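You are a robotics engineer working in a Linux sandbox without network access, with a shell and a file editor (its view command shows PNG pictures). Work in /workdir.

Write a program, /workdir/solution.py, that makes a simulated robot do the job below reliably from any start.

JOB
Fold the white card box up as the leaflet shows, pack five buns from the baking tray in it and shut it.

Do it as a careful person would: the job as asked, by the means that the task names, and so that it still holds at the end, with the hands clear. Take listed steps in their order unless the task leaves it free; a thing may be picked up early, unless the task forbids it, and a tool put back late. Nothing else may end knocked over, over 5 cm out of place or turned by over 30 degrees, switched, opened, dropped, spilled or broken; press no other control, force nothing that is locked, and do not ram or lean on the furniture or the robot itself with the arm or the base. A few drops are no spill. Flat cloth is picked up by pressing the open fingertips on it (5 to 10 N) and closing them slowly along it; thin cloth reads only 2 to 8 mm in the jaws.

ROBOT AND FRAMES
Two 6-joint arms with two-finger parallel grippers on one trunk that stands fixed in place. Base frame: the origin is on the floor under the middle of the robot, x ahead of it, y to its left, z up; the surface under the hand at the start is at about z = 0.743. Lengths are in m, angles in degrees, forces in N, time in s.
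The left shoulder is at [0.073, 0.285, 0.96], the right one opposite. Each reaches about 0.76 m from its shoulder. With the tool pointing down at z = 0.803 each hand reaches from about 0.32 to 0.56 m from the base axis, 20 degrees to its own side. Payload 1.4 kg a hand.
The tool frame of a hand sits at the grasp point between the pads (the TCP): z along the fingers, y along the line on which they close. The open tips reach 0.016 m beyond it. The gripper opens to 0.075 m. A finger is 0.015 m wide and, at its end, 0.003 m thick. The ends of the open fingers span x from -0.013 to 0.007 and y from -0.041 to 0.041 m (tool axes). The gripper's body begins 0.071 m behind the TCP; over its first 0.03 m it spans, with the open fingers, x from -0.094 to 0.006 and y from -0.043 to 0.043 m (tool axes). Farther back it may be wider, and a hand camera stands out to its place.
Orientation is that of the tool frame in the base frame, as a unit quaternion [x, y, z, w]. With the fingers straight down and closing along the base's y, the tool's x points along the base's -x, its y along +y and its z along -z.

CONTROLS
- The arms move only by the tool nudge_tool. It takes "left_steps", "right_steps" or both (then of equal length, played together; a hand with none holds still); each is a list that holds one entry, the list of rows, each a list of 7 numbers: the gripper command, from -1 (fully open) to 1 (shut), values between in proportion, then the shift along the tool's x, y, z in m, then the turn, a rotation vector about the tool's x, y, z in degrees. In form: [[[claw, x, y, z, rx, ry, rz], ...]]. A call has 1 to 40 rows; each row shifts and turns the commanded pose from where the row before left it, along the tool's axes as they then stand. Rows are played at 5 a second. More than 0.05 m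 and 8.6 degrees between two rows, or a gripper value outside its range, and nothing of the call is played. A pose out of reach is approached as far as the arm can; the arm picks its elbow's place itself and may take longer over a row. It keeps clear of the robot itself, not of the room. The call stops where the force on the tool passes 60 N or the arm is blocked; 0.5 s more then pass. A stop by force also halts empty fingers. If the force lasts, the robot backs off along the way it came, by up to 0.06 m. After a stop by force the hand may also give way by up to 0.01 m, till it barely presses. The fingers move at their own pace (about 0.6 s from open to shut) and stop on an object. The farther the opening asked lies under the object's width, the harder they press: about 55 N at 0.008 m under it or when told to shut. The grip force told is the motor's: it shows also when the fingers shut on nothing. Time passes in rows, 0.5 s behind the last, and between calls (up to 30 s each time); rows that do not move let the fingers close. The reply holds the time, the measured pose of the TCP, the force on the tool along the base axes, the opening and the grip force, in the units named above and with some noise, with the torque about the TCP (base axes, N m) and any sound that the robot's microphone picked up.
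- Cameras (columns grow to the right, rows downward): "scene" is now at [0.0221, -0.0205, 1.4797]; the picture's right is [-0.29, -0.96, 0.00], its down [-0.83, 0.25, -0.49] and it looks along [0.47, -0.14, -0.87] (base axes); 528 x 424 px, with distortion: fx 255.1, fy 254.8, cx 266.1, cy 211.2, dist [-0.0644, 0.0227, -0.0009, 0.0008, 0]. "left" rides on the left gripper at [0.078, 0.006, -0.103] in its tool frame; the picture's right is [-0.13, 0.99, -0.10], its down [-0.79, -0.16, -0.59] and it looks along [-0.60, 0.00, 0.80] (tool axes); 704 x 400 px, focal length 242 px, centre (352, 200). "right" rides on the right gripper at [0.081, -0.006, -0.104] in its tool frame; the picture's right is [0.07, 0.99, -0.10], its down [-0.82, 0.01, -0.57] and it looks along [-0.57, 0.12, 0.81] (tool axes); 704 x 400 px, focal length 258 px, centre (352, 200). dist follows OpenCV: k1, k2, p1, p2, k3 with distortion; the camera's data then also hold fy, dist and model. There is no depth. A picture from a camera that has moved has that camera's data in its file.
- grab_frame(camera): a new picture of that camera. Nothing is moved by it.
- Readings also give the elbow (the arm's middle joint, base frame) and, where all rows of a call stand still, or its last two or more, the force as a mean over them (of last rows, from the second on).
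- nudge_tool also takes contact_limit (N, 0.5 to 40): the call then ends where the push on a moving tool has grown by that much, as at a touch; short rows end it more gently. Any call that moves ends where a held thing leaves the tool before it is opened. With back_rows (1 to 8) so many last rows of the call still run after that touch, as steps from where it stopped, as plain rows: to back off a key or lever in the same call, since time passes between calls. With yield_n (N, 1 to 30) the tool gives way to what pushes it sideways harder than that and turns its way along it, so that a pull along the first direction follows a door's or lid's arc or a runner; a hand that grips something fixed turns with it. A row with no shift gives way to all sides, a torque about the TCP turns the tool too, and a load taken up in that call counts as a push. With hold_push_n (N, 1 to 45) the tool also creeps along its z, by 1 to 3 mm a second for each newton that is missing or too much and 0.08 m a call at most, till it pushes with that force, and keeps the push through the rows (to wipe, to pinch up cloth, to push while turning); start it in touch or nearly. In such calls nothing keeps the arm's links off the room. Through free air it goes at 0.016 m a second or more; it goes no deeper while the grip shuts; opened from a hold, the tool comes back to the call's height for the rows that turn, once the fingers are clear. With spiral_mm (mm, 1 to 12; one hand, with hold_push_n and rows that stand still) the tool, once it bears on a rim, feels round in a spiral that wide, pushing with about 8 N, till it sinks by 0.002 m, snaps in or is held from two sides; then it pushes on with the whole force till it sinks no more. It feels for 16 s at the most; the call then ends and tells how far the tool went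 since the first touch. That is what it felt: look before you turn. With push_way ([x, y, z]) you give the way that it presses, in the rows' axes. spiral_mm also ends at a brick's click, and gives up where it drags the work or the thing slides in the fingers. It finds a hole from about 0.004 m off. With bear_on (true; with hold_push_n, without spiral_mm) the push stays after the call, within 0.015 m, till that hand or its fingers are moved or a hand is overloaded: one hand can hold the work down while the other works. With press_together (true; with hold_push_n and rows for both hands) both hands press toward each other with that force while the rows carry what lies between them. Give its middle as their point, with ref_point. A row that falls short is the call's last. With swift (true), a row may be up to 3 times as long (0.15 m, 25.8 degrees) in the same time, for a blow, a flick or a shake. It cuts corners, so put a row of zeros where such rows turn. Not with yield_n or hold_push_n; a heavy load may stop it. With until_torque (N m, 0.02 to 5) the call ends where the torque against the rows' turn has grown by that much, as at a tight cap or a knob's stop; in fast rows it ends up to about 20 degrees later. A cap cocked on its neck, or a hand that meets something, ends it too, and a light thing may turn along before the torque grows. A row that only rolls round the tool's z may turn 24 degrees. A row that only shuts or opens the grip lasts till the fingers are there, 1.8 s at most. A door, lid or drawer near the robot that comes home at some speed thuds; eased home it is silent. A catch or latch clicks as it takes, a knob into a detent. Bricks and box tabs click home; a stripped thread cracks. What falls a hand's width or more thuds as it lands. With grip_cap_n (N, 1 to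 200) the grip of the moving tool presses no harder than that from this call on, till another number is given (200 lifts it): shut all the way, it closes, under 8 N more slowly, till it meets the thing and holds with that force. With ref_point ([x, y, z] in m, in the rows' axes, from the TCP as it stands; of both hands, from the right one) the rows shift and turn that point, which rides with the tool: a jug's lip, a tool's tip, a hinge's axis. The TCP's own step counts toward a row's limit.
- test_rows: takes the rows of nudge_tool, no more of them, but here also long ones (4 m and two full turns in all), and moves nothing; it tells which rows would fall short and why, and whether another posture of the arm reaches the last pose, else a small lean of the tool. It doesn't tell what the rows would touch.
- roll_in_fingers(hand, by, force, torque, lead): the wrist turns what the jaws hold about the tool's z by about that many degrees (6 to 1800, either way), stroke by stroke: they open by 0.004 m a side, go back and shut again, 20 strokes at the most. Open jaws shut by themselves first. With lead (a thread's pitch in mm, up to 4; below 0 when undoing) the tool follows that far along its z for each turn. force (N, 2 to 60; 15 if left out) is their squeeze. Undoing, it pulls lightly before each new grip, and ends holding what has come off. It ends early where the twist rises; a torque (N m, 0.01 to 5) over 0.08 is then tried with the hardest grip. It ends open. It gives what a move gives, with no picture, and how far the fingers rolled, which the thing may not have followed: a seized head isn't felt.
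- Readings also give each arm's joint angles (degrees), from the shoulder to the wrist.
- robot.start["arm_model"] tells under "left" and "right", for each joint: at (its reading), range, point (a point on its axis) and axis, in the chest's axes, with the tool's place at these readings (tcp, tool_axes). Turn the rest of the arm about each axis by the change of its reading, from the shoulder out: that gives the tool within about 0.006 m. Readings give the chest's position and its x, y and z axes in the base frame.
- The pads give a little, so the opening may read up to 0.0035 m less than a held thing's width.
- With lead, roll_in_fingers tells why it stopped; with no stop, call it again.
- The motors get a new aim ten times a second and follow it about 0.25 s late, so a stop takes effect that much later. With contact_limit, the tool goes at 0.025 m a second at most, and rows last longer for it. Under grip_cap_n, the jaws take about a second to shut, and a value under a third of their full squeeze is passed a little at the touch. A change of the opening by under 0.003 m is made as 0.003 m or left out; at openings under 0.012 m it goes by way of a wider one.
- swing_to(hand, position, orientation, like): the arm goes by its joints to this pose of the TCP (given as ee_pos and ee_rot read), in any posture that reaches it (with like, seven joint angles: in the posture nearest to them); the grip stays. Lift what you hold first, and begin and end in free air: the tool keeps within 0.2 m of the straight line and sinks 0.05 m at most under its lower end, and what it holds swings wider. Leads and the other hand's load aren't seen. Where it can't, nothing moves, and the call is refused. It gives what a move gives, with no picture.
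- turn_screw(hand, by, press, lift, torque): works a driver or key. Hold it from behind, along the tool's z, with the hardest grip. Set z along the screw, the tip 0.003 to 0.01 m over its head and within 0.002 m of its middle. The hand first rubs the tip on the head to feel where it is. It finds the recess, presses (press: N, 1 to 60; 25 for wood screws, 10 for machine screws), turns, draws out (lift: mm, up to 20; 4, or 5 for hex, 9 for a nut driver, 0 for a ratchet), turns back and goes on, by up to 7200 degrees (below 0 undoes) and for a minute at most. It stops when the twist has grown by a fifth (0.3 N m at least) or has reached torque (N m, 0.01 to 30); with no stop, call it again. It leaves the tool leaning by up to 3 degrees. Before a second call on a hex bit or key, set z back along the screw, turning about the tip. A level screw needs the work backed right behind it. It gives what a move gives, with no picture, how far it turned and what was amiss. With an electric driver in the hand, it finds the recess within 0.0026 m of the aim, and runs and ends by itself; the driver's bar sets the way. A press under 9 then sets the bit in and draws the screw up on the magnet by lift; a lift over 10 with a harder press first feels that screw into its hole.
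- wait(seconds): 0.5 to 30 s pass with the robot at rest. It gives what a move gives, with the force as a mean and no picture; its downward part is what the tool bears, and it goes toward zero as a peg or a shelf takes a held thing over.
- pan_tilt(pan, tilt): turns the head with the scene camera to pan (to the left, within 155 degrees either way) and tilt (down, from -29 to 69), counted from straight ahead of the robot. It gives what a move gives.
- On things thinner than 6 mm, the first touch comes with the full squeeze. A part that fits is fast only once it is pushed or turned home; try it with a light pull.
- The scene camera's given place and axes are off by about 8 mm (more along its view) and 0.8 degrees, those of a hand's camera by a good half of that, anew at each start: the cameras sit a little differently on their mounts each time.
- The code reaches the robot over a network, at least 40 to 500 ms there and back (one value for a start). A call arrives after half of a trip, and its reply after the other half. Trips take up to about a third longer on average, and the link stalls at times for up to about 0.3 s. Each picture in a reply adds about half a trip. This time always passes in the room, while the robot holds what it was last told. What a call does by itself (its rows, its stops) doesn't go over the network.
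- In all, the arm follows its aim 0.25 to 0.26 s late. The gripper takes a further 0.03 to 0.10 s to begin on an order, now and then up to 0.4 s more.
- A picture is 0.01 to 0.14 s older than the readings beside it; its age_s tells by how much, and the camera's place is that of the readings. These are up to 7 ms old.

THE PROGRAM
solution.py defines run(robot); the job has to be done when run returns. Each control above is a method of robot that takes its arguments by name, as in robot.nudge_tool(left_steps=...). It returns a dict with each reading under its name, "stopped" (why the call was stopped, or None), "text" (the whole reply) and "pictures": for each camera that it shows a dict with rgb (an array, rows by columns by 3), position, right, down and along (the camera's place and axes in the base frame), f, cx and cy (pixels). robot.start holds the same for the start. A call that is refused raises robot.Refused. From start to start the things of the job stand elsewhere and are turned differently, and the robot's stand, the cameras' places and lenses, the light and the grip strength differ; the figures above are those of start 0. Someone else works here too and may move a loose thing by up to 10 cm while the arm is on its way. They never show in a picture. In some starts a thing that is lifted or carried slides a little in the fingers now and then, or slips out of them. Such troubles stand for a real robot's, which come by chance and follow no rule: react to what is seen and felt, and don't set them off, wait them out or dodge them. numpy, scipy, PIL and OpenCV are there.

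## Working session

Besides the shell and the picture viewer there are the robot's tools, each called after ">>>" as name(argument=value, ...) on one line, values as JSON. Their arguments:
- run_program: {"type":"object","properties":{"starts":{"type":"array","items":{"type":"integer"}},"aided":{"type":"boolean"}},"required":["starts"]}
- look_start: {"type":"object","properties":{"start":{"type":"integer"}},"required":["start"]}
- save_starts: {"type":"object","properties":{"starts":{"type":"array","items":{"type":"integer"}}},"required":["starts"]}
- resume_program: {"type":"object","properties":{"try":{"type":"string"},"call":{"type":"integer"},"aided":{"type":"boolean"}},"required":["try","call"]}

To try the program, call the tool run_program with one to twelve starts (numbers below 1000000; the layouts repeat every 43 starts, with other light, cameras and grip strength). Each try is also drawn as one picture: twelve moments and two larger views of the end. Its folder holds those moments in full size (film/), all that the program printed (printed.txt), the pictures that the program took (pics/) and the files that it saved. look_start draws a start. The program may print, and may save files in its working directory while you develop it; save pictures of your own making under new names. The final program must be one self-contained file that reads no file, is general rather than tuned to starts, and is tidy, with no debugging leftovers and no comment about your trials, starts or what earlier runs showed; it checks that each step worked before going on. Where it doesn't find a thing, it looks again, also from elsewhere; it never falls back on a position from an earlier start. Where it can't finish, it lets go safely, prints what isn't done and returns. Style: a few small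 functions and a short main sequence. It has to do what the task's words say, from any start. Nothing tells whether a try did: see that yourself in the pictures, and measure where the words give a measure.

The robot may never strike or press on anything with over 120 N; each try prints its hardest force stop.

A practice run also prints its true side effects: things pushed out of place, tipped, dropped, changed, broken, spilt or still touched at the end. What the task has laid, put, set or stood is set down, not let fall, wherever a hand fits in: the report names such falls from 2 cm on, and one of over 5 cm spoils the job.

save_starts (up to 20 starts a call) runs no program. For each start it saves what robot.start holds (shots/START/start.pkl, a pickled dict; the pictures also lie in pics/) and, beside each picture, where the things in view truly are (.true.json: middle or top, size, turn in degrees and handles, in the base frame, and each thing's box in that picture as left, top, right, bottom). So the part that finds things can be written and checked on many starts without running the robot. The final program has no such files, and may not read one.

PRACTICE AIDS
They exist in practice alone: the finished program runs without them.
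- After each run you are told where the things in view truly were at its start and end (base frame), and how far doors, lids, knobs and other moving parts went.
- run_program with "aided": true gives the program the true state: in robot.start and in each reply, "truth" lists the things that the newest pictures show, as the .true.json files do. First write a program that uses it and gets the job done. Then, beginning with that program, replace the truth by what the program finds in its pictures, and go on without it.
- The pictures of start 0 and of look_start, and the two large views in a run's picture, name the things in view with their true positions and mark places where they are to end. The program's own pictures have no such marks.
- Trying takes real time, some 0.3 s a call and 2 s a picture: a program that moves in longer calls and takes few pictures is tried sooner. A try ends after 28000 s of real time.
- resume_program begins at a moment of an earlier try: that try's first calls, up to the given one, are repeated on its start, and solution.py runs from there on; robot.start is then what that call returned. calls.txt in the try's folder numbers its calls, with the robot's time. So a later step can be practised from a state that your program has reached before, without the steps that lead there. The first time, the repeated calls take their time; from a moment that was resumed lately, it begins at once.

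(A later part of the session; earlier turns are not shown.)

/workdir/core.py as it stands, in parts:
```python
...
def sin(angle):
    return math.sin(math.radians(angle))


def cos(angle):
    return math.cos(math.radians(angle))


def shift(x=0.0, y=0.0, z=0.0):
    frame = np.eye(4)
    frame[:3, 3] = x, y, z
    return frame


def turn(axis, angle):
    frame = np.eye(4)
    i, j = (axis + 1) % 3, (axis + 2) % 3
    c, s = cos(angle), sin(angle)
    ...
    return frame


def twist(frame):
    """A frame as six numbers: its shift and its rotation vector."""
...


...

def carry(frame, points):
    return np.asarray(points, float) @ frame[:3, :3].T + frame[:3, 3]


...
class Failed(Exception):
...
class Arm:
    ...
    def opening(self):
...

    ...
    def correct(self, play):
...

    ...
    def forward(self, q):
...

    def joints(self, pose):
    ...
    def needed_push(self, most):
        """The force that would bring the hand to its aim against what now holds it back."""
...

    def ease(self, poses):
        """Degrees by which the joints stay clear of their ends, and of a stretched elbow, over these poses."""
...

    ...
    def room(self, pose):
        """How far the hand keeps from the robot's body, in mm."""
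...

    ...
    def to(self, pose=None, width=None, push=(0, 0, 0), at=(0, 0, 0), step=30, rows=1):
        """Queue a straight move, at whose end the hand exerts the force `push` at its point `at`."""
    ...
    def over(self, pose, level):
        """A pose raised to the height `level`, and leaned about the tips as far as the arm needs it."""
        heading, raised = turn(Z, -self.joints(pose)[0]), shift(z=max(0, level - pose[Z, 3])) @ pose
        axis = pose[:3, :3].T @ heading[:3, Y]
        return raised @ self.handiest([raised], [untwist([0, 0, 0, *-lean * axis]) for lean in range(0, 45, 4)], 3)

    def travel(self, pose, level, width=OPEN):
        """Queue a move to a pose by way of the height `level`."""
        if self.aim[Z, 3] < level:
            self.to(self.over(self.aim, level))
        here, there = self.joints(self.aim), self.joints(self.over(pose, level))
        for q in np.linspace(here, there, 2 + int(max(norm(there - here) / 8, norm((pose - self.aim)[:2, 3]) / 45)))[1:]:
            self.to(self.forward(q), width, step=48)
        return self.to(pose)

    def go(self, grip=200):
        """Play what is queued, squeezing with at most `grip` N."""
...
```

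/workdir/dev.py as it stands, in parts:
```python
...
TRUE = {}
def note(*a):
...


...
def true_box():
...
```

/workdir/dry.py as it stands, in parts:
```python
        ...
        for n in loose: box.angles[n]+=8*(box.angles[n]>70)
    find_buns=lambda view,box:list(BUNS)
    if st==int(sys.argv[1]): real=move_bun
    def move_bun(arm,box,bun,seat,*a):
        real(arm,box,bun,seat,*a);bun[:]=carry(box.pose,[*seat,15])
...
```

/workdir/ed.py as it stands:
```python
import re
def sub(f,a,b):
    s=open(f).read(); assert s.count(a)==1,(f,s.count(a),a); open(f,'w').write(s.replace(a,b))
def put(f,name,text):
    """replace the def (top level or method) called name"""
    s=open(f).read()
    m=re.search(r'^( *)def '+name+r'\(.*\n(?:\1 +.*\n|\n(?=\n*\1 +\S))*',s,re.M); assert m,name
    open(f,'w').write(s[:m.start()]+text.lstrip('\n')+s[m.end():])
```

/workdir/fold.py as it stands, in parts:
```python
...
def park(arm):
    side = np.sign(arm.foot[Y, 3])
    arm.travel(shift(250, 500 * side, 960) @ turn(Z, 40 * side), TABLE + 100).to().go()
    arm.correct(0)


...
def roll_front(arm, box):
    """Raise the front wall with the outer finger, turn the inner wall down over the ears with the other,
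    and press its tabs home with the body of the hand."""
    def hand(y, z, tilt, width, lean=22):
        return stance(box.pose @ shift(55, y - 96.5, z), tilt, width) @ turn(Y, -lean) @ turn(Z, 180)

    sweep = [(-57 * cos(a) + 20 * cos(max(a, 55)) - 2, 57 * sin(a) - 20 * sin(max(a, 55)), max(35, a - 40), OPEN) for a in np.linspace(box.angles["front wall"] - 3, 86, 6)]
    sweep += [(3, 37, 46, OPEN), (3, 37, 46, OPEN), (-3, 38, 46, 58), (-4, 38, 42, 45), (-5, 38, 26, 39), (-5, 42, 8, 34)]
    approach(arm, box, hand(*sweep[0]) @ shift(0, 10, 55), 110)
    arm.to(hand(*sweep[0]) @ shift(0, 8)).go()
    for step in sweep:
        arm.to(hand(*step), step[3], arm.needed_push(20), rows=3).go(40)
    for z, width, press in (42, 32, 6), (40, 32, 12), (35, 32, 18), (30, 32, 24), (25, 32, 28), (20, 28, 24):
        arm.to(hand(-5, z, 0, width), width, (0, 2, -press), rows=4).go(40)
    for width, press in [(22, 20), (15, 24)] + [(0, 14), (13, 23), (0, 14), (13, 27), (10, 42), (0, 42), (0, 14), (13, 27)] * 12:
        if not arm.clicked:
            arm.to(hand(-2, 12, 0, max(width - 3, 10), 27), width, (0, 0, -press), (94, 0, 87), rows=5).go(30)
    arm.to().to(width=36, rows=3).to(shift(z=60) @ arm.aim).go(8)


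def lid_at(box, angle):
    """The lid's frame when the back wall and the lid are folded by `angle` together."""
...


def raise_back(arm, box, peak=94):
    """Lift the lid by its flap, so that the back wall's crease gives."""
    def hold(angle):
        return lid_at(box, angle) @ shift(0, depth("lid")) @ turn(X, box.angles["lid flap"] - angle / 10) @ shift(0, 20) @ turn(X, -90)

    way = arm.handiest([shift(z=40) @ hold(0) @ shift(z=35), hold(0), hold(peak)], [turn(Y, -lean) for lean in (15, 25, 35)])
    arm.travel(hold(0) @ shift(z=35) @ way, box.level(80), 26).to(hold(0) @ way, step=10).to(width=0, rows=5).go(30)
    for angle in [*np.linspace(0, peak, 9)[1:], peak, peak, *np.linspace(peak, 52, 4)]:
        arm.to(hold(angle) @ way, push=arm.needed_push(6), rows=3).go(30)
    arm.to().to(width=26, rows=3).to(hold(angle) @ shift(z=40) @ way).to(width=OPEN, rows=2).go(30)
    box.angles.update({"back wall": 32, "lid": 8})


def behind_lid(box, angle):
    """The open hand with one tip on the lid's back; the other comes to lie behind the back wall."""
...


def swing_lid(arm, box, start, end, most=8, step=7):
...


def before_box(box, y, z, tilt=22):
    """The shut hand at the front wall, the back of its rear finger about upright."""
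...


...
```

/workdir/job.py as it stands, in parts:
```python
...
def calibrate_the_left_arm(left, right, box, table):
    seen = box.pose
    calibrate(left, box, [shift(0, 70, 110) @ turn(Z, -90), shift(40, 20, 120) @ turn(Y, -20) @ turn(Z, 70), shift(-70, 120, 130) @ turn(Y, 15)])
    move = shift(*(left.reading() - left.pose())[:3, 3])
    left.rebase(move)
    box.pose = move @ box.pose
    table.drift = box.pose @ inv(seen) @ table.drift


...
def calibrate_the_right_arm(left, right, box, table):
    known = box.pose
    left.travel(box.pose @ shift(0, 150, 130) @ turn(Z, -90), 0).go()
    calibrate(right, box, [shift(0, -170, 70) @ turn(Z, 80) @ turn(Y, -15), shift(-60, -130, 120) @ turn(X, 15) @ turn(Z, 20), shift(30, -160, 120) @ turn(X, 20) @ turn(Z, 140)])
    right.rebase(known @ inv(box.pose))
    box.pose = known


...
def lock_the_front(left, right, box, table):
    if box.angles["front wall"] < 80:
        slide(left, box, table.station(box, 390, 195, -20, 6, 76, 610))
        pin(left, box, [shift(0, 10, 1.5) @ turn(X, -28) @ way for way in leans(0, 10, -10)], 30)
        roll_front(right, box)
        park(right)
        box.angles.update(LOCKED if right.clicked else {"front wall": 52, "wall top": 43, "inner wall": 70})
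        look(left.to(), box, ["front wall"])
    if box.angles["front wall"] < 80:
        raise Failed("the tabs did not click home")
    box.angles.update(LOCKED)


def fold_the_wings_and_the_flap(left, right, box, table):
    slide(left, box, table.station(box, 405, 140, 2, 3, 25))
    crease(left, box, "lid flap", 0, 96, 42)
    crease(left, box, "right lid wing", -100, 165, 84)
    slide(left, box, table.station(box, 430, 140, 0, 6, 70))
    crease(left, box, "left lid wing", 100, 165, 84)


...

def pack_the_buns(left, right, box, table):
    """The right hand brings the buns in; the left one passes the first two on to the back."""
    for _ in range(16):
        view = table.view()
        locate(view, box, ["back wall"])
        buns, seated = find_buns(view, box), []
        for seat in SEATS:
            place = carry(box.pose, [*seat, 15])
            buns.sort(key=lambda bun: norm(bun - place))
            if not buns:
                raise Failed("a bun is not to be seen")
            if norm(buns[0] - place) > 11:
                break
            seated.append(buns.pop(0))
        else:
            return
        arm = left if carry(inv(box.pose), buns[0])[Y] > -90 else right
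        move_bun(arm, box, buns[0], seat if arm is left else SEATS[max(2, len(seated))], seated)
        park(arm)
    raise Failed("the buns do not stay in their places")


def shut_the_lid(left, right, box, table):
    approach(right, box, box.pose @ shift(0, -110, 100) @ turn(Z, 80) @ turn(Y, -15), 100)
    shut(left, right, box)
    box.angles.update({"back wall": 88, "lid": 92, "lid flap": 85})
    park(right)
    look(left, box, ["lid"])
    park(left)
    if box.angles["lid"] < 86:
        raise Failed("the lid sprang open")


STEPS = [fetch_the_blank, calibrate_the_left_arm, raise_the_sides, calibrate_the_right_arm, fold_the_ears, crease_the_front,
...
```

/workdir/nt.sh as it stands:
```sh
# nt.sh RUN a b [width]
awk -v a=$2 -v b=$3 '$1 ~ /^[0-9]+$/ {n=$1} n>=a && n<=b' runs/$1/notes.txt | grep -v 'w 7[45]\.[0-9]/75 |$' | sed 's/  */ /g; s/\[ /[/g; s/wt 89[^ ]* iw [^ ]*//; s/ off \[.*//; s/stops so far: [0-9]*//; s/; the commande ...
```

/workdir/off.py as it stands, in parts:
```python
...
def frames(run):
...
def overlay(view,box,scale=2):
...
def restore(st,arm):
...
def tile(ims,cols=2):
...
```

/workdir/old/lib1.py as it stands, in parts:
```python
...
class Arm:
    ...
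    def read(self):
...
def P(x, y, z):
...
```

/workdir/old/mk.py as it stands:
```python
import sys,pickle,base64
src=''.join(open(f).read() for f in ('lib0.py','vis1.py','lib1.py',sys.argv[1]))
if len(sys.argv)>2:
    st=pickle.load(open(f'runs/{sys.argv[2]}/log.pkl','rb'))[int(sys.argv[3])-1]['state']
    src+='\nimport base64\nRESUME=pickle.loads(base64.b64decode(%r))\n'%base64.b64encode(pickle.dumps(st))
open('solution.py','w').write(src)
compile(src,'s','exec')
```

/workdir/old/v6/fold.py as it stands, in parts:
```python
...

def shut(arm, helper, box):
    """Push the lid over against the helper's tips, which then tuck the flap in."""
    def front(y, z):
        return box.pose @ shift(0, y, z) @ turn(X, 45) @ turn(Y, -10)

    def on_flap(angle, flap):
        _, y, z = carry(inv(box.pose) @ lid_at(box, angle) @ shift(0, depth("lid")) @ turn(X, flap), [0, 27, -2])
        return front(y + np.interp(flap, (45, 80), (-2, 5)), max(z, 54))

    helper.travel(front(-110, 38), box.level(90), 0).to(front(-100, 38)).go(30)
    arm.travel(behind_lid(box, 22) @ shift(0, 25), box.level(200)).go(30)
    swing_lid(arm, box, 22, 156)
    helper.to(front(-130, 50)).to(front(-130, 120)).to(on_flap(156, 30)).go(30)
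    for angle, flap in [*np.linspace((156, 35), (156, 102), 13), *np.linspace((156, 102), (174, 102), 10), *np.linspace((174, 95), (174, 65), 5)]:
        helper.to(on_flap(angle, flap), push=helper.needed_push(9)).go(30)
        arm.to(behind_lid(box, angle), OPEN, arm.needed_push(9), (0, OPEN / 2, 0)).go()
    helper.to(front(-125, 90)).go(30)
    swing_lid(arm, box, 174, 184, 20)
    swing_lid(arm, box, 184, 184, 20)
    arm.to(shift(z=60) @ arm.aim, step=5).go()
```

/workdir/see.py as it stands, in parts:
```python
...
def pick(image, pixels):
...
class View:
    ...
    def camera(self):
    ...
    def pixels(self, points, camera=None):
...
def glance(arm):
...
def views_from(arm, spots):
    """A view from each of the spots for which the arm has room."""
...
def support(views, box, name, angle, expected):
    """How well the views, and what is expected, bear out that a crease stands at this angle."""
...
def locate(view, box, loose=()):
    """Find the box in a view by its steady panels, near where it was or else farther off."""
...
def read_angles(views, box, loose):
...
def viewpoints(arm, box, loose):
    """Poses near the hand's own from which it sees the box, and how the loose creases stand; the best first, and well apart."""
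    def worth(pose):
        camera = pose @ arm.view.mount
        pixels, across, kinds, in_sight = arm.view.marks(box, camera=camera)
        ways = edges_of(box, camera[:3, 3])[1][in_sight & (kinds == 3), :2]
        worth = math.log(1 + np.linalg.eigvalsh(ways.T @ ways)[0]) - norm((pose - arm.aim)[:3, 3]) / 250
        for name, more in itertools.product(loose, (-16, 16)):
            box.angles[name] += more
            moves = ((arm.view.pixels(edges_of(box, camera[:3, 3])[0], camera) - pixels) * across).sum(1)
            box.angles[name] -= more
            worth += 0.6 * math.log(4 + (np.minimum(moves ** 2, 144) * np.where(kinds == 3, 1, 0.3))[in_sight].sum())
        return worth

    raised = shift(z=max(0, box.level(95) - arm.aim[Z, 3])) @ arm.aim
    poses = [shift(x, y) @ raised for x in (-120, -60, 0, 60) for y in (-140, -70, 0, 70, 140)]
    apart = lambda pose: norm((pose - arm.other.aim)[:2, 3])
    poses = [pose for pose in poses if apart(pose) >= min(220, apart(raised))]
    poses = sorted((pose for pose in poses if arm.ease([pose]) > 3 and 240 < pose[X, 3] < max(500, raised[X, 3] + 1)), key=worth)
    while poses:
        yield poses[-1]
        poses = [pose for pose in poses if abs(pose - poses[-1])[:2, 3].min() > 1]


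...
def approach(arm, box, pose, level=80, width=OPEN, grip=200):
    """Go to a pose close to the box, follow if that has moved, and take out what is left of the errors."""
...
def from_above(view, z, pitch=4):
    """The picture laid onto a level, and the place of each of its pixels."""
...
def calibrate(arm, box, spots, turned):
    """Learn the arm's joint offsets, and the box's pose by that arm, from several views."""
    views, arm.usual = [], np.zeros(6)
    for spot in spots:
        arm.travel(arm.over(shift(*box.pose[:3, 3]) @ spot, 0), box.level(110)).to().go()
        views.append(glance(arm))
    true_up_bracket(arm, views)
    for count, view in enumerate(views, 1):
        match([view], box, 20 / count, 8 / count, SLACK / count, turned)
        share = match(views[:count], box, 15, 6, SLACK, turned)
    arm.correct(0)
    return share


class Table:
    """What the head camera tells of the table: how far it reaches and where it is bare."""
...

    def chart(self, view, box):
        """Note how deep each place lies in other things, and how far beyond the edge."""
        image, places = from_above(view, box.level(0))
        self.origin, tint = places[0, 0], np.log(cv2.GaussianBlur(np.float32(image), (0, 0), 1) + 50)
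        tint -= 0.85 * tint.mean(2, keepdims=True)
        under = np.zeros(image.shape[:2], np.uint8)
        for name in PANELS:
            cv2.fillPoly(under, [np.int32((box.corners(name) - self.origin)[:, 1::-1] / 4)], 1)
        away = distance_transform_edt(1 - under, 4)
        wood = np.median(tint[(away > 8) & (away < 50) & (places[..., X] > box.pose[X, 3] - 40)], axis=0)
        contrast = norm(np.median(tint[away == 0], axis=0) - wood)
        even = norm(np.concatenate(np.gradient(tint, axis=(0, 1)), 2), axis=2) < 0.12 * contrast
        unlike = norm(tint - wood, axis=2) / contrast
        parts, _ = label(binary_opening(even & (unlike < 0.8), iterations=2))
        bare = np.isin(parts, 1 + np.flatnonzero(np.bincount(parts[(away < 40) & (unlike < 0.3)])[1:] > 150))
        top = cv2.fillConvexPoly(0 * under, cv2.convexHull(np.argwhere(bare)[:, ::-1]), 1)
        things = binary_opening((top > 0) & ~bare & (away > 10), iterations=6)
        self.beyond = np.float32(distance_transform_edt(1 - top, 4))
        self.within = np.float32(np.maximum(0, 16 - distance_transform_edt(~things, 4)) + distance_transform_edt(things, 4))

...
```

```bash
cd /workdir && cat > buns.py <<'EOF'


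# ---------------------------------------------------------------- the buns

SEATS = [(37, 55), (-37, 55), (0, 5), (37, -45), (-37, -45)]
GENTLE = 3.5  # N


def beyond_walls(box, points):
    return abs(carry(inv(box.pose), points)[..., :2]).max(-1) - 91


def ring(image, radius):
    """For each pixel, the values on a circle round it, sorted."""
    return np.sort([np.roll(image, (round(radius * cos(a)), round(radius * sin(a))), (0, 1)) for a in range(0, 360, 18)], axis=0)


def find_buns(view, box):
    """The middles of round patches of a bun's size, pinker than what is around them or, in the box, crust-coloured."""
    image, places = from_above(view, box.level(15), 2)
    red, green, blue = np.log(np.float32(image) + 20).transpose(2, 0, 1)
    boxed = beyond_walls(box, places) < 0
    tint = cv2.GaussianBlur(np.maximum(red + 0.7 * blue - 1.7 * green, np.where(boxed, (red - blue) / 2, -1)), (0, 0), 1)
    inside, around = ring(tint, 8.5), ring(tint, 16.5)
    scores = cv2.GaussianBlur(inside[2] - np.where(beyond_walls(box, places) < -18, around[2], around[13]), (0, 0), 2)
    scores *= (norm(places - view.camera()[:3, 3], axis=2) < (330 if view.arm else 1100)) & (places[..., Y] < box.pose[Y, 3] + 170)
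    peaks = np.argwhere((scores == cv2.dilate(scores, np.ones((29, 29)))) & (scores > 0.07) & (inside[10] > 0.15))
    return [places[i, j] for i, j in sorted(peaks, key=lambda peak: -scores[tuple(peak)])][:len(SEATS)]


def all_buns(arm, box, table):
    """The buns that the head sees and, if it misses any, those that the hand sees over the box and the tray."""
    view = table.view()
    locate(view, box, ["back wall"])
    buns = find_buns(view, box)
    if len(buns) < len(SEATS):
        for view in views_from(arm, [arm.over(shift(430, y, box.level(130)) @ turn(Z, 30), 0) for y in (-300, -120, box.pose[Y, 3] - 60)]):
            buns += [bun for bun in find_buns(view, box) if all(norm(bun - other) > 40 for other in buns)]
        park(arm)
    return buns[:len(SEATS)]


def hand_on(arm, box, place, width, others, yaws, lean, rise):
    """The pose on a bun in this place that is within reach, keeps the fingers clear of the walls
    and the other buns, and leans about as much as asked."""
    parts = [(x, side * (width / 2 + 3 + 0.36 * z), z) for side in (-1, 1) for z in (0, 20, 50) for x in (-9, 8 + 0.8 * z)]

    def pose(way):
        return shift(*place[:2], box.level(2)) @ turn(Z, way[0]) @ turn(Y, -way[1])

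    def worth(way):
        fingers = carry(pose(way), parts)
        gaps = [6, (np.sign(beyond_walls(box, place)) * beyond_walls(box, fingers)).min(), *(norm(fingers - bun, axis=1).min() - 27 for bun in others)]
        reach = min(3, arm.ease([pose(way), shift(z=rise) @ pose(way)]), arm.room(pose(way)) / 3)
        return min(gaps) + 4 * reach - abs(way[1] - lean) / 6 - abs(arm.joints(pose(way))[5]) / 60

    return pose(max(itertools.product(yaws, range(0, 45, 4)), key=worth))


def free_side(view, hold):
    """Toward which finger (-1 to 1) the floor beside a bun is bare."""
    colours = pick(view.soft, np.array([view.pixels(carry(hold, [(0, side * y, 5) for y in range(36, 52, 3)])) for side in (1, -1)]))
    bare = (colours.min(2) / colours.max(2)).mean(1)
    return np.clip(8 * (bare[0] - bare[1]), -1, 1)


def take_bun(arm, box, bun, lean):
    """Ease the bun that is nearest to this place off the tray's rim, and close the fingers gently on its base."""
    others, level = [], 140
    for _ in range(4):
        hold = hand_on(arm, box, bun, 74, others, range(-180, 180, 10), lean, 76)
        arm.travel(arm.over(hold, box.level(68)), box.level(level)).to().go()
        buns = sorted(find_buns(glance(arm), box), key=lambda other: norm(other - bun))
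        if not buns:
            raise Failed("a bun is not where it was")
        settled = norm(buns[0] - bun) < 6 and (others or not buns[1:])
        bun, others, level = buns[0], buns[1:], 68
        if settled:
            break
    hold = shift(*(bun - hold[:3, 3])[:2]) @ hold
    side = free_side(arm.view, hold)
    for aside, height in (0, 45), (0, 15), (16, 13), (10, 13), (10, 0):
        arm.to(shift(z=height) @ hold @ shift(0, aside * side), 64, step=7, rows=3)
    arm.to(rows=2).to(width=0, rows=12).go(GENTLE)
    return arm.aim


def move_bun(arm, box, bun, seat, seated):
    """Set a bun down on its seat, or back in its place if the way there is barred."""
    inside = beyond_walls(box, bun) < 0
    hold, rise = take_bun(arm, box, bun, 4 if inside else 20), 38 if inside else 70
    lean, heading = math.degrees(math.asin(hold[Z, X])), twist(box.pose)[5]
    down = hand_on(arm, box, carry(box.pose, [*seat, 15]), 62, seated, (heading + 90, heading - 90), lean, rise)
    down = inv(box.pose) @ shift(z=1 + 22 * abs(down[Z, X] - hold[Z, X])) @ down
    if 35 < arm.opening() < 62:
        with suppress(Failed):
            arm.to(shift(z=12) @ hold, step=4).to(shift(z=rise) @ hold, step=12)
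            approach(arm, box, shift(z=rise) @ box.pose @ down, rise, 0, GENTLE)
            hold = box.pose @ down
        arm.travel(shift(z=rise) @ hold, box.level(rise), 0).go(GENTLE)
        if arm.opening() < 20:
            return
        arm.to(hold, step=7).to(rows=2).go(GENTLE)
    arm.to(width=max(55, arm.opening() + 10), rows=4).to(hold @ shift(z=30), step=8).go(GENTLE)
EOF
cat > /tmp/e.py <<'EOF'
import sys; sys.path.insert(0,'.')
from ed import *
sub('core.py','''            self.to(self.forward(q), width, step=48)
''','''            self.to(raised_to(level, self.forward(q)), width, step=48)
''')
sub('core.py','''shift(z=max(0, level - pose[Z, 3])) @ pose
''','''raised_to(level, pose)
''')
sub('core.py','''def carry(frame, points):''','''def raised_to(level, frame):
    return shift(z=max(0, level - frame[Z, 3])) @ frame


def carry(frame, points):''')
sub('see.py','raised = shift(z=max(0, box.level(95) - arm.aim[Z, 3])) @ arm.aim','raised = raised_to(box.level(95), arm.aim)')
sub('see.py','''    arm.correct(0)
    return share
''','''    arm.correct(0)
    return share
''')
sub('fold.py','TABLE + 100).to().go()','TABLE + 135).to().go()')
sub('fold.py','[(22, 20), (15, 24)] + [(0, 14), (13, 23), (0, 14), (13, 27), (10, 42), (0, 42), (0, 14), (13, 27)] * 12','[(22, 20), (15, 24), (0, 14), (13, 23)] + [(0, 14), (13, 27), (10, 42), (0, 42)] * 24')
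sub('fold.py','[turn(Y, -lean) for lean in (15, 25, 35)])','[shift(along) @ turn(Y, -lean) for along in (0, -40) for lean in (15, 25, 35, 45)], 4)')
put('fold.py','tuck','''
def shut(arm, helper, box):
    """The arm pushes the lid over while the helper backs the box. Then the helper bends the flap down
    by its edge and gives way, as the arm presses the lid home."""
    helper.travel(before_box(box, -110, 38, 45), box.level(90), 0).to(before_box(box, -98, 38, 45)).go(30)
    arm.travel(behind_lid(box, 22) @ shift(0, 25), box.level(200)).go(30)
    swing_lid(arm, box, 22, 158)
    helper.to(before_box(box, -135, 55)).to(before_box(box, -132, 88)).go(30)
    for y, z in (-115, 86), (-109, 78), (-103, 73), (-94, 68), (-86, 66), (-79, 66), (-73, 66), (-73, 64):
        helper.to(before_box(box, y, z), push=helper.needed_push(5), rows=2).go(30)
    swing_lid(arm, box, 158, 174, 14, 4)
    helper.to(before_box(box, -95, 62), step=3).to(before_box(box, -135, 75)).go(30)
    swing_lid(arm, box, 174, 184, 20, 4)
    arm.to(behind_lid(box, 150), step=5).to(behind_lid(box, 95)).to(behind_lid(box, 50)).go()
''')
sub('job.py','''    calibrate(left, box, [shift(0, 70, 110) @ turn(Z, -90), shift(40, 20, 120) @ turn(Y, -20) @ turn(Z, 70), shift(-70, 120, 130) @ turn(Y, 15)])
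''','''    spots = [shift(0, 70, 110) @ turn(Z, -90), shift(40, 20, 120) @ turn(Y, -20) @ turn(Z, 70), shift(-70, 120, 130) @ turn(Y, 15)]
    if calibrate(left, box, spots, 3) < 0.68:
        raise Failed("the views do not agree")
''')
sub('job.py','''    calibrate(right, box, [shift(0, -170, 70) @ turn(Z, 80) @ turn(Y, -15), shift(-60, -130, 120) @ turn(X, 15) @ turn(Z, 20), shift(30, -160, 120) @ turn(X, 20) @ turn(Z, 140)])
''','''    spots = [shift(0, -170, 70) @ turn(Z, 80) @ turn(Y, -15), shift(-60, -130, 120) @ turn(X, 15) @ turn(Z, 20),
             shift(30, -160, 120) @ turn(X, 20) @ turn(Z, 140)]
    if calibrate(right, box, spots, 0) < 0.48:
        raise Failed("the views do not agree")
''')
sub('job.py','-100, 165, 84)','-100, 165, 86)');sub('job.py',' 100, 165, 84)',' 100, 165, 86)')
sub('fold.py','''    box.angles.update({"back wall": 32, "lid": 8})
''','''    box.angles["back wall"] = 32
''')
sub('job.py','''    park(right)
    park(left)


def pack''','''    park(right)
    park(left)
    if table.angle(box, "back wall") < 20:
        raise Failed("the back wall sank back")


def pack''')
put('job.py','pack_the_buns','''
def pack_the_buns(left, right, box, table):
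    """The right hand brings the buns in, the nearest first; the left one passes the first two on to the back."""
    for _ in range(16):
        buns, seated = all_buns(right, box, table), []
        for seat in SEATS:
            place = carry(box.pose, [*seat, 15])
            buns.sort(key=lambda bun: norm(bun - (place if beyond_walls(box, bun) < 0 else right.foot[:3, 3])))
            if not buns:
                raise Failed("a bun is not to be seen")
            if norm(buns[0] - place) > 13:
                break
            seated.append(buns.pop(0))
        else:
            return
        arm = left if carry(inv(box.pose), buns[0])[Y] > -90 else right
        move_bun(arm, box, buns[0], seat if arm is left else SEATS[max(2, len(seated))], seated)
        park(arm)
    raise Failed("the buns do not stay in their places")
''')
put('job.py','shut_the_lid','''
def shut_the_lid(left, right, box, table):
    approach(right, box, box.pose @ shift(0, -110, 100) @ turn(Z, 80) @ turn(Y, -15), 100)
    shut(left, right, box)
    park(right)
    park(left)
    box.angles.update({"back wall": 90, "lid": 90, "lid flap": 88})
    if table.angle(box, "lid") < 85 or sum(beyond_walls(box, bun) < 0 for bun in find_buns(table.view(), box)) > 1:
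        box.angles.update({"back wall": 52, "lid": 55, "lid flap": 60})
        raise Failed("the lid sprang open")
''')
sub('see.py','''    def chart(self, view, box):''','''    def angle(self, box, name):
        view = self.view()
        locate(view, box, [name])
        read_angles([view], box, [name])
        return box.angles[name]

    def chart(self, view, box):''')
EOF
python3 /tmp/e.py; python3 mk.py; python3 t32.py | awk '$5!=5 || $NF!="[]"' | grep -v '^12 1[4-8]' | cut -c1-150; cat > t38.py <<'EOF'
exec(''.join(open(f+'.py').read() for f in 'core see fold buns job'.split()))
fb=find_buns
exec(open('off.py').read())
last=None;out=[]
for run,st,cam,p in pickle.load(open('bunframes.pkl','rb')):
    if cam=='scene' or (run=='084_start12' and st['n']>1330): continue
    TRUE.clear();TRUE.update(st['true'])
    arm=Arm(types.SimpleNamespace(start=st['start']),cam);arm.state=st[cam];box=restore(st,arm)
    arm.other=Arm(types.SimpleNamespace(start=st['start']),'left' if cam=='right' else 'right')
    if arm.opening()<70 or (last and last[0]==run and st['n']-last[1]<6): continue
    last=run,st['n']
    v=View(p,arm);B=fb(v,box);P=arm.pose()
    if not B: print(run,st['n'],'none');continue
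    b=min(B,key=lambda b:norm(b-P[:3,3]));P[:3,3]=*b[:2],box.level(2)
    out.append(f"{run[9:]}:{st['n']}{cam[0]} {free_side(v,P):.1f}"+''.join(f' FP{np.int32(b[:2])}' for b in B if min(norm(b-t) for t in TRUE['buns'])>35))
print(*out,sep='; ')
for run,ns in [('086_start7',[1120,1125,1126]),('084_start33',[1032,1208]),('084_start0',[1177]),('084_start37',[924]),('084_start28',[1166]),('084_start12',[1152])]:
  for st,cam,arm,p in frames(run):
    if cam=='scene' and (st['n'] in ns or run=='084_start33' and st['n']>1390):
        box=restore(st,None);t=Table.__new__(Table);t.drift=pickle.load(open(f'runs/{run}/table.pkl','rb'))['drift']
        t.robot=types.SimpleNamespace(grab_frame=lambda camera:{'pictures':{'scene':p}})
        if run[:3]=='086' or st['n']>1390:
            box.angles.update({"back wall": 90, "lid": 90, "lid flap": 88});n='lid'
            if st['n']>1390: box.pose=true_box().pose
        else: box.angles['lid']=0;n='back wall'
        print(run,st['n'],n,round(t.angle(box,n),1),TRUE[n]['now'],sum(beyond_walls(box, bun) < 0 for bun in fb(t.view(), box)))
EOF
python3 t38.py
```

```text
0 1306 1 0.86 5 5 [7, 7, 7, 20, 9] [array([ 33., -64.])]
0 1325 1 0.89 5 5 [7, 7, 7, 20, 7] [array([ 32., -64.])]
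12 1350 1 0.83 3 5 [4, 3, 63, 46, 4] []
12 1374 1 0.81 3 5 [8, 1, 10, 42, 11] []
12 1389 0 0.30 5 5 [56, 92, 58, 55, 33] [array([ 64., -65.]), array([ 66., -11.]), array([  4., -66.]), array([-64., -67.]), array([-48., 136.])]
7 1050 1 0.82 4 5 [7, 6, 5, 5, 6] []
7 1069 1 0.83 4 5 [7, 6, 5, 5, 6] []
7 1070 1 0.83 4 5 [7, 6, 5, 5, 6] []
7 1089 1 0.82 4 5 [7, 6, 5, 5, 6] []
7 1090 1 0.81 4 5 [7, 6, 5, 5, 6] []
7 1109 1 0.82 4 5 [7, 6, 5, 5, 6] []
0:1180r -1.0; 0:1202l -0.1; 0:1224r 0.4; 0:1243l -1.0; 0:1265r 0.1; 0:1287r 1.0; 0:1309r 0.8; 12:1155r 0.6; 12:1177l -0.1; 12:1199r -0.1; 12:1221l -1.0; 12:1243r -1.0; 12:1265r 0.3; 12:1287r 0.5; 12:1309l 0.1; 28:1169r -0.2; 28:1191l -0.1; 28:1213r -0.2 FP[460  92]; 28:1228r -0.1 FP[484 100]; 28:1245r -0.2; 28:1267l -1.0; 28:1289r -0.1; 28:1320l -0.3; 33:1035r 0.2 FP[376  74] FP[448  64] FP[460 138]; 33:1057l -0.1 FP[360 204] FP[448 196]; 33:1079r -0.1 FP[394  68]; 33:1101l -1.0 FP[348 206] FP[460 144]; 33:1123r -0.1 FP[446  64] FP[344  74]; 33:1145l -0.6; 33:1167r 1.0 FP[418  70] FP[378 -14]; 33:1189r 0.6; 37:927r -1.0 FP[454  72]; 37:942r -1.0; 37:962r -1.0; 37:977r -1.0; 37:999l -0.1 FP[350 174]; 37:1021r -1.0; 37:1041r -1.0; 37:1061r -1.0; 37:1081r -1.0; 37:1103l -1.0 FP[354 172]; 37:1125r 0.1; 37:1147r 0.4; 37:1169r 0.5; 7:877r -1.0 FP[320  76] FP[368  70] FP[460 134]; 7:899l -0.2; 7:921r 1.0 FP[448  62] FP[458 140]; 7:943l -1.0; 7:965r -0.1 FP[448  62]; 7:987r 0.3; 7:1009r 1.0; 7:1031l -0.2; 7:1053l 1.0 FP[330 166]; 7:1073l 1.0 FP[330 164]; 7:1093l 1.0 FP[330 164]
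086_start7 1120 lid 76.7 91.8 2
086_start7 1125 lid 73.0 91.8 1
086_start7 1126 lid 77.1 91.8 2
084_start33 1032 back wall 32.1 32.4 0
084_start33 1208 back wall 31.7 32.4 5
084_start33 1406 lid 77.6 55.2 3
084_start33 1604 lid 7.0 55.5 4
084_start33 1802 lid 6.7 54.9 1
084_start0 1177 back wall 33.1 32.9 0
084_start37 924 back wall 30.7 32.1 0
084_start28 1166 back wall 32.9 33.5 0
084_start12 1152 back wall 31.2 31.8 0
```

```bash
cd /workdir && cat > /tmp/e.py <<'EOF'
import sys; sys.path.insert(0,'.')
from ed import *
put('buns.py','find_buns','''
def find_buns(view, box, colour=PINK):
    """The middles of round patches of a bun's size that have more of a colour than what is around them; the clearest first."""
    image, places = from_above(view, box.level(15), 2)
    tint = cv2.GaussianBlur(np.log(np.float32(image) + 20) @ np.float32(colour), (0, 0), 1)
    inside, around = ring(tint, 8.5), ring(tint, 16.5)
    scores = cv2.GaussianBlur(inside[2] - np.where(beyond_walls(box, places) < -18, around[4], around[13]), (0, 0), 2)
    scores *= (norm(places - view.camera()[:3, 3], axis=2) < (330 if view.arm else 1100)) & (places[..., Y] < box.pose[Y, 3] + 170)
    peaks = np.argwhere((scores == cv2.dilate(scores, np.ones((29, 29)))) & (scores > 0.07) & (inside[10] > 0.15))
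    return [places[i, j] for i, j in sorted(peaks, key=lambda peak: -scores[tuple(peak)])][:len(SEATS)]
''')
put('buns.py','all_buns','''
def all_buns(arm, box, table):
    """The buns that the head sees. If it misses any, the hand looks too; last come those that lie on their face."""
    head = table.view()
    locate(head, box, ["back wall"])
    buns = find_buns(head, box)
    if len(buns) < len(SEATS):
        spots = [arm.over(shift(430, y, box.level(130)) @ turn(Z, 30), 0) for y in (-300, -120, box.pose[Y, 3] - 60)]
        for found in [find_buns(view, box) for view in views_from(arm, spots)] + [find_buns(head, box, CRUST)]:
            buns += [bun for bun in found if all(norm(bun - other) > 40 for other in buns)]
        park(arm)
    return buns[:len(SEATS)]
''')
sub('buns.py','GENTLE = 3.5  # N\n','GENTLE = 3.5  # N\nPINK, CRUST = (1, -1.7, 0.7), (0.3, 0.3, -0.6)  # weights of red, green and blue\n')
EOF
python3 /tmp/e.py; python3 t32.py | awk '$5!=5 || $NF!="[]"' | grep -v '^12 1[3-8]\|^7 1' | cut -c1-150; python3 t38.py | sed 's/[0-9:]*[lr] -\?[01].[0-9]; //g'; cat > t39.py <<'EOF'
exec(''.join(open(f+'.py').read() for f in 'core see fold buns job'.split()))
fb=find_buns
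exec(open('off.py').read())
for run,st,cam,p in pickle.load(open('bunframes.pkl','rb')):
    if run=='084_start28' and st['n']==1341:
        box=restore(st,None);v=View(p);v.mount=pickle.load(open(f'runs/{run}/table.pkl','rb'))['drift']@v.mount
        locate(v,box,['back wall']);print([np.int32(carry(inv(box.pose),b)[:2]) for b in fb(v,box,CRUST)])
run='086_start7';ims=[]
for st,cam,arm,p in frames(run):
    if st['n'] in (1118,1119,1125):
        box=restore(st,arm)
        if arm:
            o=Arm(types.SimpleNamespace(start=st['start']),'left' if cam=='right' else 'right');o.__dict__.update(st[o.side]);arm.other=o
        v=View(p,arm)
        if not arm: v.mount=pickle.load(open(f'runs/{run}/table.pkl','rb'))['drift']@v.mount
        box.angles.update({"back wall": 90, "lid": 90, "lid flap": 88})
        ok=locate(v,box,['lid']);print(cam,ok,v.share,twist(inv(true_box().pose)@box.pose))
        print([round(support([v],box,'lid',a,90),1) for a in range(60,100,2)])
        box.angles['lid']=91.8
        ims.append(overlay(v,box,1) if arm else overlay(v,box,4)[650:1050,700:1404])
tile(ims)
EOF
python3 t39.py
```

```text
28 1341 1 0.90 4 5 [8, 4, 52, 12, 11] []
28 1354 1 0.91 4 5 [5, 5, 55, 11, 10] []
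28:1228r -0.1 FP[480 102]; 33:1167r 1.0 FP[378 -14]; 7:1093l 1.0
086_start7 1120 lid 76.7 91.8 1
086_start7 1125 lid 73.0 91.8 1
086_start7 1126 lid 77.1 91.8 1
084_start33 1032 back wall 32.1 32.4 0
084_start33 1208 back wall 31.7 32.4 5
084_start33 1406 lid 77.6 55.2 3
084_start33 1604 lid 7.0 55.5 3
084_start33 1802 lid 6.7 54.9 1
084_start0 1177 back wall 33.1 32.9 0
084_start37 924 back wall 30.7 32.1 0
084_start28 1166 back wall 32.9 33.5 0
084_start12 1152 back wall 31.2 31.8 0
[array([32, -3], dtype=int32)]
right True 0.6166666666666667 [-5.9  7.1  0.5  0.   0.  -2.8]
[np.float64(-1.5), np.float64(-2.2), np.float64(-0.8), np.float64(-1.7), np.float64(-0.8), np.float64(-0.5), np.float64(-1.6), np.float64(-1.6), np.float64(2.5), np.float64(0.5), np.float64(0.9), np.float64(-0.4), np.float64(-0.1), np.float64(0.1), np.float64(-0.0), np.float64(0.3), np.float64(-0.0), np.float64(-0.0), np.float64(-0.1), np.float64(-0.2)]
left False 0.36666666666666664 [ 0.9  2.5  0.5  0.   0.  -0.5]
[np.float64(-2.0), np.float64(-2.0), np.float64(-1.7), np.float64(-1.5), np.float64(-1.3), np.float64(-1.1), np.float64(-0.8), np.float64(-0.6), np.float64(-0.5), np.float64(-0.4), np.float64(-0.2), np.float64(-0.2), np.float64(-0.1), np.float64(-0.0), np.float64(-0.0), np.float64(0.0), np.float64(-0.0), np.float64(-0.0), np.float64(-0.1), np.float64(-0.2)]
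scene False 0.45454545454545453 [ 0.9  2.5  0.5  0.   0.  -0.5]
[np.float64(1.6), np.float64(4.0), np.float64(5.6), np.float64(7.0), np.float64(7.1), np.float64(7.0), np.float64(6.3), np.float64(6.3), np.float64(6.3), np.float64(5.7), np.float64(1.6), np.float64(1.2), np.float64(1.3), np.float64(1.5), np.float64(1.6), np.float64(1.7), np.float64(1.4), np.float64(0.8), np.float64(0.9), np.float64(1.1)]
```

View /workdir/v/a.png

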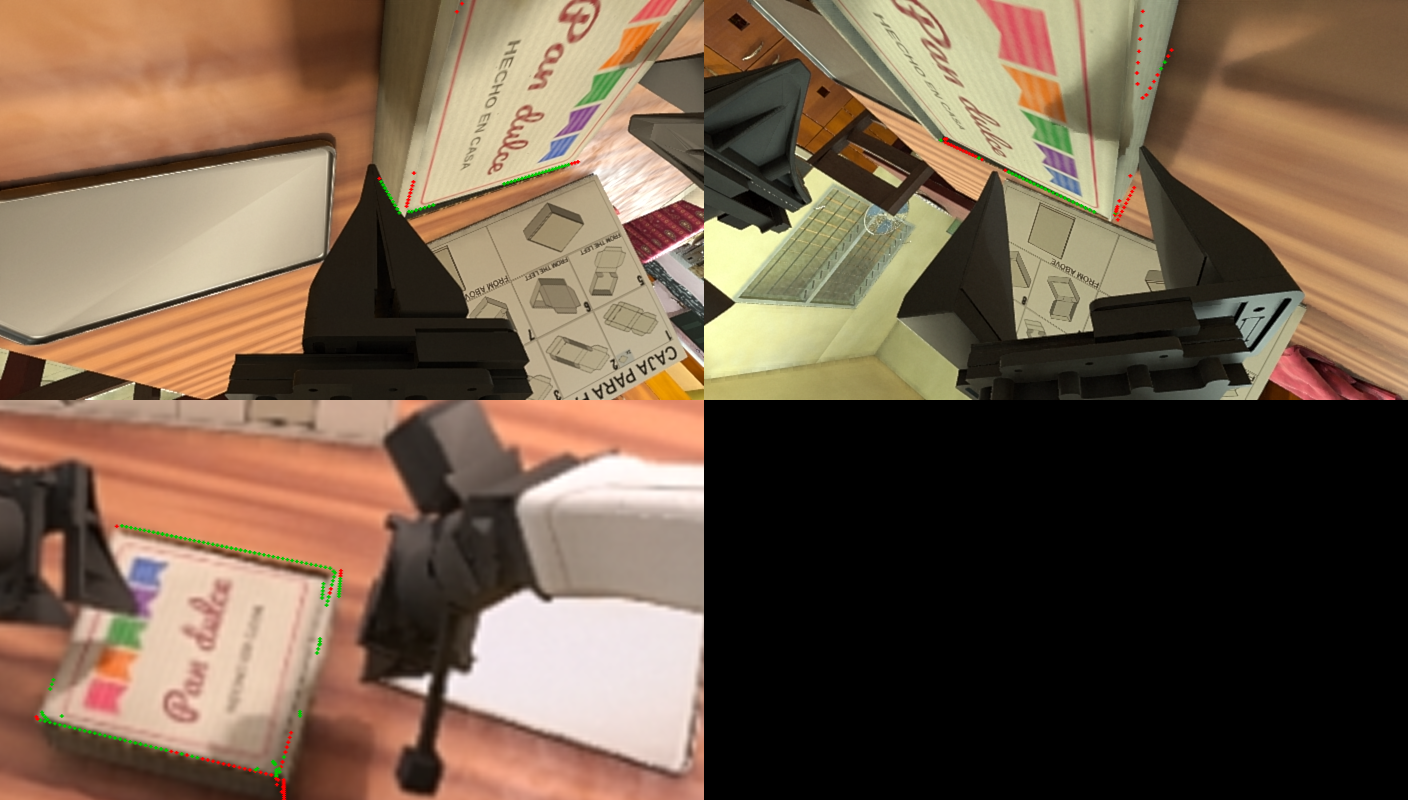

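```bash
cd /workdir && cat > /tmp/e.py <<'EOF'
import sys; sys.path.insert(0,'.')
from ed import *
sub('fold.py','''    arm.to(behind_lid(box, 150), step=5).to(behind_lid(box, 95)).to(behind_lid(box, 50)).go()
''','''

def stays_down(box, pressed, free):
    """How well the print on the lid lies in the later view where it lay in the first, or a few degrees higher."""
    def print_at(view, angle):
        spots = carry(lid_at(box, angle), [(x, y, 0) for x in range(-81, 82, 3) for y in range(95, 180, 3)])
        return np.log(pick(view.soft, view.pixels(spots)[None])[0]) @ [1, -1, 0]

    return max(np.corrcoef(print_at(pressed, 180), print_at(free, angle))[0, 1] for angle in range(176, 181))
''')
put('job.py','shut_the_lid','''
def shut_the_lid(left, right, box, table):
    approach(right, box, box.pose @ shift(0, -110, 100) @ turn(Z, 80) @ turn(Y, -15), 100)
    shut(left, right, box)
    pressed = table.view()
    left.to(behind_lid(box, 150), step=5).to(behind_lid(box, 95)).to(behind_lid(box, 50)).go()
    park(right)
    park(left)
    if stays_down(box, pressed, table.view()) < 0.6:
        box.angles.update({"back wall": 52, "lid": 55, "lid flap": 60})
        raise Failed("the lid sprang open")
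''')
open('dev.py','a').write('''

def stays_down(*a, real=stays_down):
    r = real(*a)
    note("    stays_down", round(r, 2))
    return r


def free_side(*a, real=free_side):
    r = real(*a)
    note("    free_side", round(r, 2))
    return r
''')
sub('dry.py','    find_buns=lambda view,box:list(BUNS)\n','    find_buns=lambda view,box:list(BUNS)\n    free_side=stays_down=lambda *a:1;Table.angle=lambda *a:30\n')
EOF
python3 /tmp/e.py; python3 dry.py 0 7 9 12 14 28 35 37 41; echo; python3 mk.py 10:11 084_start7 1028
```

```text
0 959 376; 7 941 372; 9 969 379; 12 957 376; 14 954 376; 28 972 380; 35 962 379; 37 973 380; 41 952 376; 
```

>>> resume_program(try="084_start7", call=1027, aided=true)

```text
start 7: the program ran to its end; ended at 1318 s after 96 calls; force stops 0; side effects: none; picture: runs/087_start7/film.png
truly, at the start (base frame, m): white card box middle [0.414, 0.245, 0.733], turned -1.0 degrees; bun middle [0.472, -0.262, 0.748], turned 77.0 degrees; white card box inside top [0.414, 0.246, 0.734], turned -1.0 degrees; bun middle [0.467, -0.172, 0.748], turned -101.0 degrees; bun middle [0.406, -0.224, 0.748], turned 42.0 degrees; bun middle [0.528, -0.089, 0.748], turned -33.0 degrees; bun middle [0.431, -0.041, 0.748], turned 81.0 degrees; white card box front wall middle [0.412, 0.123, 0.733], turned to -0.0 degrees (shut 90.0, open 0.0); white card box left front ear middle [0.296, 0.124, 0.733], turned to -0.0 degrees (shut 90.0, open 0.0); white card box wall top middle [0.412, 0.096, 0.733], turned to -0.0 degrees (shut 90.0, open 0.0); baking tray middle [0.461, -0.153, 0.736], turned -12.0 degrees; white card box inner wall middle [0.412, 0.068, 0.733], turned to 0.0 degrees (shut 90.0, open 0.0); white card box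 left side middle [0.297, 0.246, 0.733], turned to 0.0 degrees (shut 90.0, open 0.0); white card box right front ear middle [0.528, 0.121, 0.733], turned to -0.0 degrees (shut 90.0, open 0.0); white card box right side middle [0.53, 0.243, 0.733], turned to 0.0 degrees (shut 90.0, open 0.0); white card box back wall middle [0.415, 0.366, 0.733], turned to -0.0 degrees (shut 90.0, open 0.0)
truly, at the end (base frame, m): white card box middle [0.395, 0.13, 0.733], turned -6.0 degrees; bun middle [0.436, 0.18, 0.747], turned 59.0 degrees; bun middle [0.363, 0.186, 0.747], turned -96.0 degrees; white card box left back ear middle [0.34, 0.229, 0.757], turned to 89.6 degrees (shut 90.0, open 0.0); white card box back wall middle [0.404, 0.226, 0.757], turned to 90.0 degrees (shut 90.0, open 0.0); white card box right back ear middle [0.468, 0.216, 0.757], turned to 89.6 degrees (shut 90.0, open 0.0); white card box left lid wing middle [0.309, 0.141, 0.759], turned to 90.9 degrees (shut 90.0, open 0.0); white card box lid middle [0.395, 0.135, 0.778], turned to 92.0 degrees (shut 90.0, open 0.0)
truly, parts that move: white card box front wall turns from 90 (shut) to 0 (open) degrees: -0 at the start, -0 to 89.5 on the way, 89.5 at the end; white card box left front ear turns from 90 (shut) to 0 (open) degrees: -0 at the start, -0 to -0 on the way, -0 at the end; white card box wall top turns from 90 (shut) to 0 (open) degrees: -0 at the start, -0 to 80.6 on the way, 80.6 at the end; white card box inner wall turns from 90 (shut) to 0 (open) degrees: 0 at the start, 0 to 98.5 on the way, 98.5 at the end; white card box left side turns from 90 (shut) to 0 (open) degrees: 0 at the start, 0 to 89.4 on the way, 89.4 at the end; white card box right front ear turns from 90 (shut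) to 0 (open) degrees: -0 at the start, -0 to -0 on the way, -0 at the end; white card box right side turns from 90 (shut) to 0 (open) degrees: 0 at the start, 0 to 89.4 on the way, 89.4 at the end; white card box back wall turns from 90 (shut) to 0 (open) degrees: -0 at the start, -0 to 90.5 on the way, 90 at the end
```

```bash
cd /workdir; ./nt.sh 087_start7 1078 1400 140
```

```text
1078 1283s l [-1 68 56] err [-1 0 0 0 0 0] w 74.7/75 | lid67
1080 1284s r [0 -135 87] err [0 -3 -1 0 0 0] w 0.0/0 |
1082 1286s r [1 -115 87] err [1 0 1 0 0 0] w 0.0/0 |
1084 1287s r [-1 -109 78] err [-1 0 0 0 0 0] w 0.0/0 |
1086 1288s r [-1 -107 71] err [-1 -4 -2 0 0 0] w 0.0/0 | bw89 lid70 fl42
1088 1289s r [-2 -103 62] err [-2 -9 -6 -2 0 -1] w 0.0/0 | LB89 RB89 bw88 lid71 fl54
1090 1290s r [-2 -98 58] err [-2 -12 -8 -2 1 0] w 0.0/0 F[-3 -5 -1] g29 | bw86 lid72 fl64
1092 1291s r [-3 -89 58] err [-3 -10 -8 -2 1 0] w 0.0/0 | bw85 fl76
1094 1292s r [-2 -76 63] err [-2 -3 -3 -1 1 0] w 0.0/0 F[-4 -7 -2] g29 | bw86 lid67 fl94
1096 1293s r [1 -70 65] err [1 3 1 1 0 0] w 0.0/0 | 394 131 733 -6 fl102
1098 1294s l [0 72 59] err [0 4 6 -1 0 1] w 74.7/75 F[-1 4 8] g1 | bw88 lid66 fl106
1100 1295s l [1 70 59] err [1 2 9 -1 0 0] w 74.7/75 F[-5 5 10] g0 | 394 130 733 -6 LB90 RB90 bw90 lid64 fl110
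1102 1296s l [2 68 58] err [2 1 10 -2 0 0] w 74.7/75 F[-4 7 14] g1 | 395 129 733 -6 lid66 fl115
1104 1297s l [3 67 54] err [3 0 9 -1 -1 0] w 75.0/75 F[-3 8 17] g1 | 396 129 733 -6 lid70 fl113
1106 1298s l [3 66 52] err [3 0 9 -2 -1 0] w 74.7/75 F[-4 8 17] g0 | lid73 fl112
1108 1301s r [0 -137 73] err [0 -2 -2 0 0 0] w 0.0/0 | lid89 fl91
1110 1302s l [3 65 36] err [3 -1 -5 1 -1 0] w 75.0/75 F[-2 3 11] g2 | lid92 fl89
1112 1303s l [3 65 36] err [3 -2 -1 0 0 0] w 75.0/75 F[-2 4 12] g1 |
1114 1304s l [3 65 36] err [3 -2 2 0 0 0] w 74.7/75 F[-4 4 14] g1 |
1117 1308s l [1 277 142] err [1 -1 1 0 0 0] w 74.7/75 | 395 130 733 -6 fl88
 stays_down 0.96
## 10 shut_the_lid call 1122 box 395 130 733 -6 Ls89 Rs?89 LF?90 RF?90 LB90 RB90 fw?90 wt?81 iw?98 bw90 lid92 Lw91 Rw?90 fl?88
```

```bash
cd /workdir && python3 mk.py
```

```text
(no output)
```

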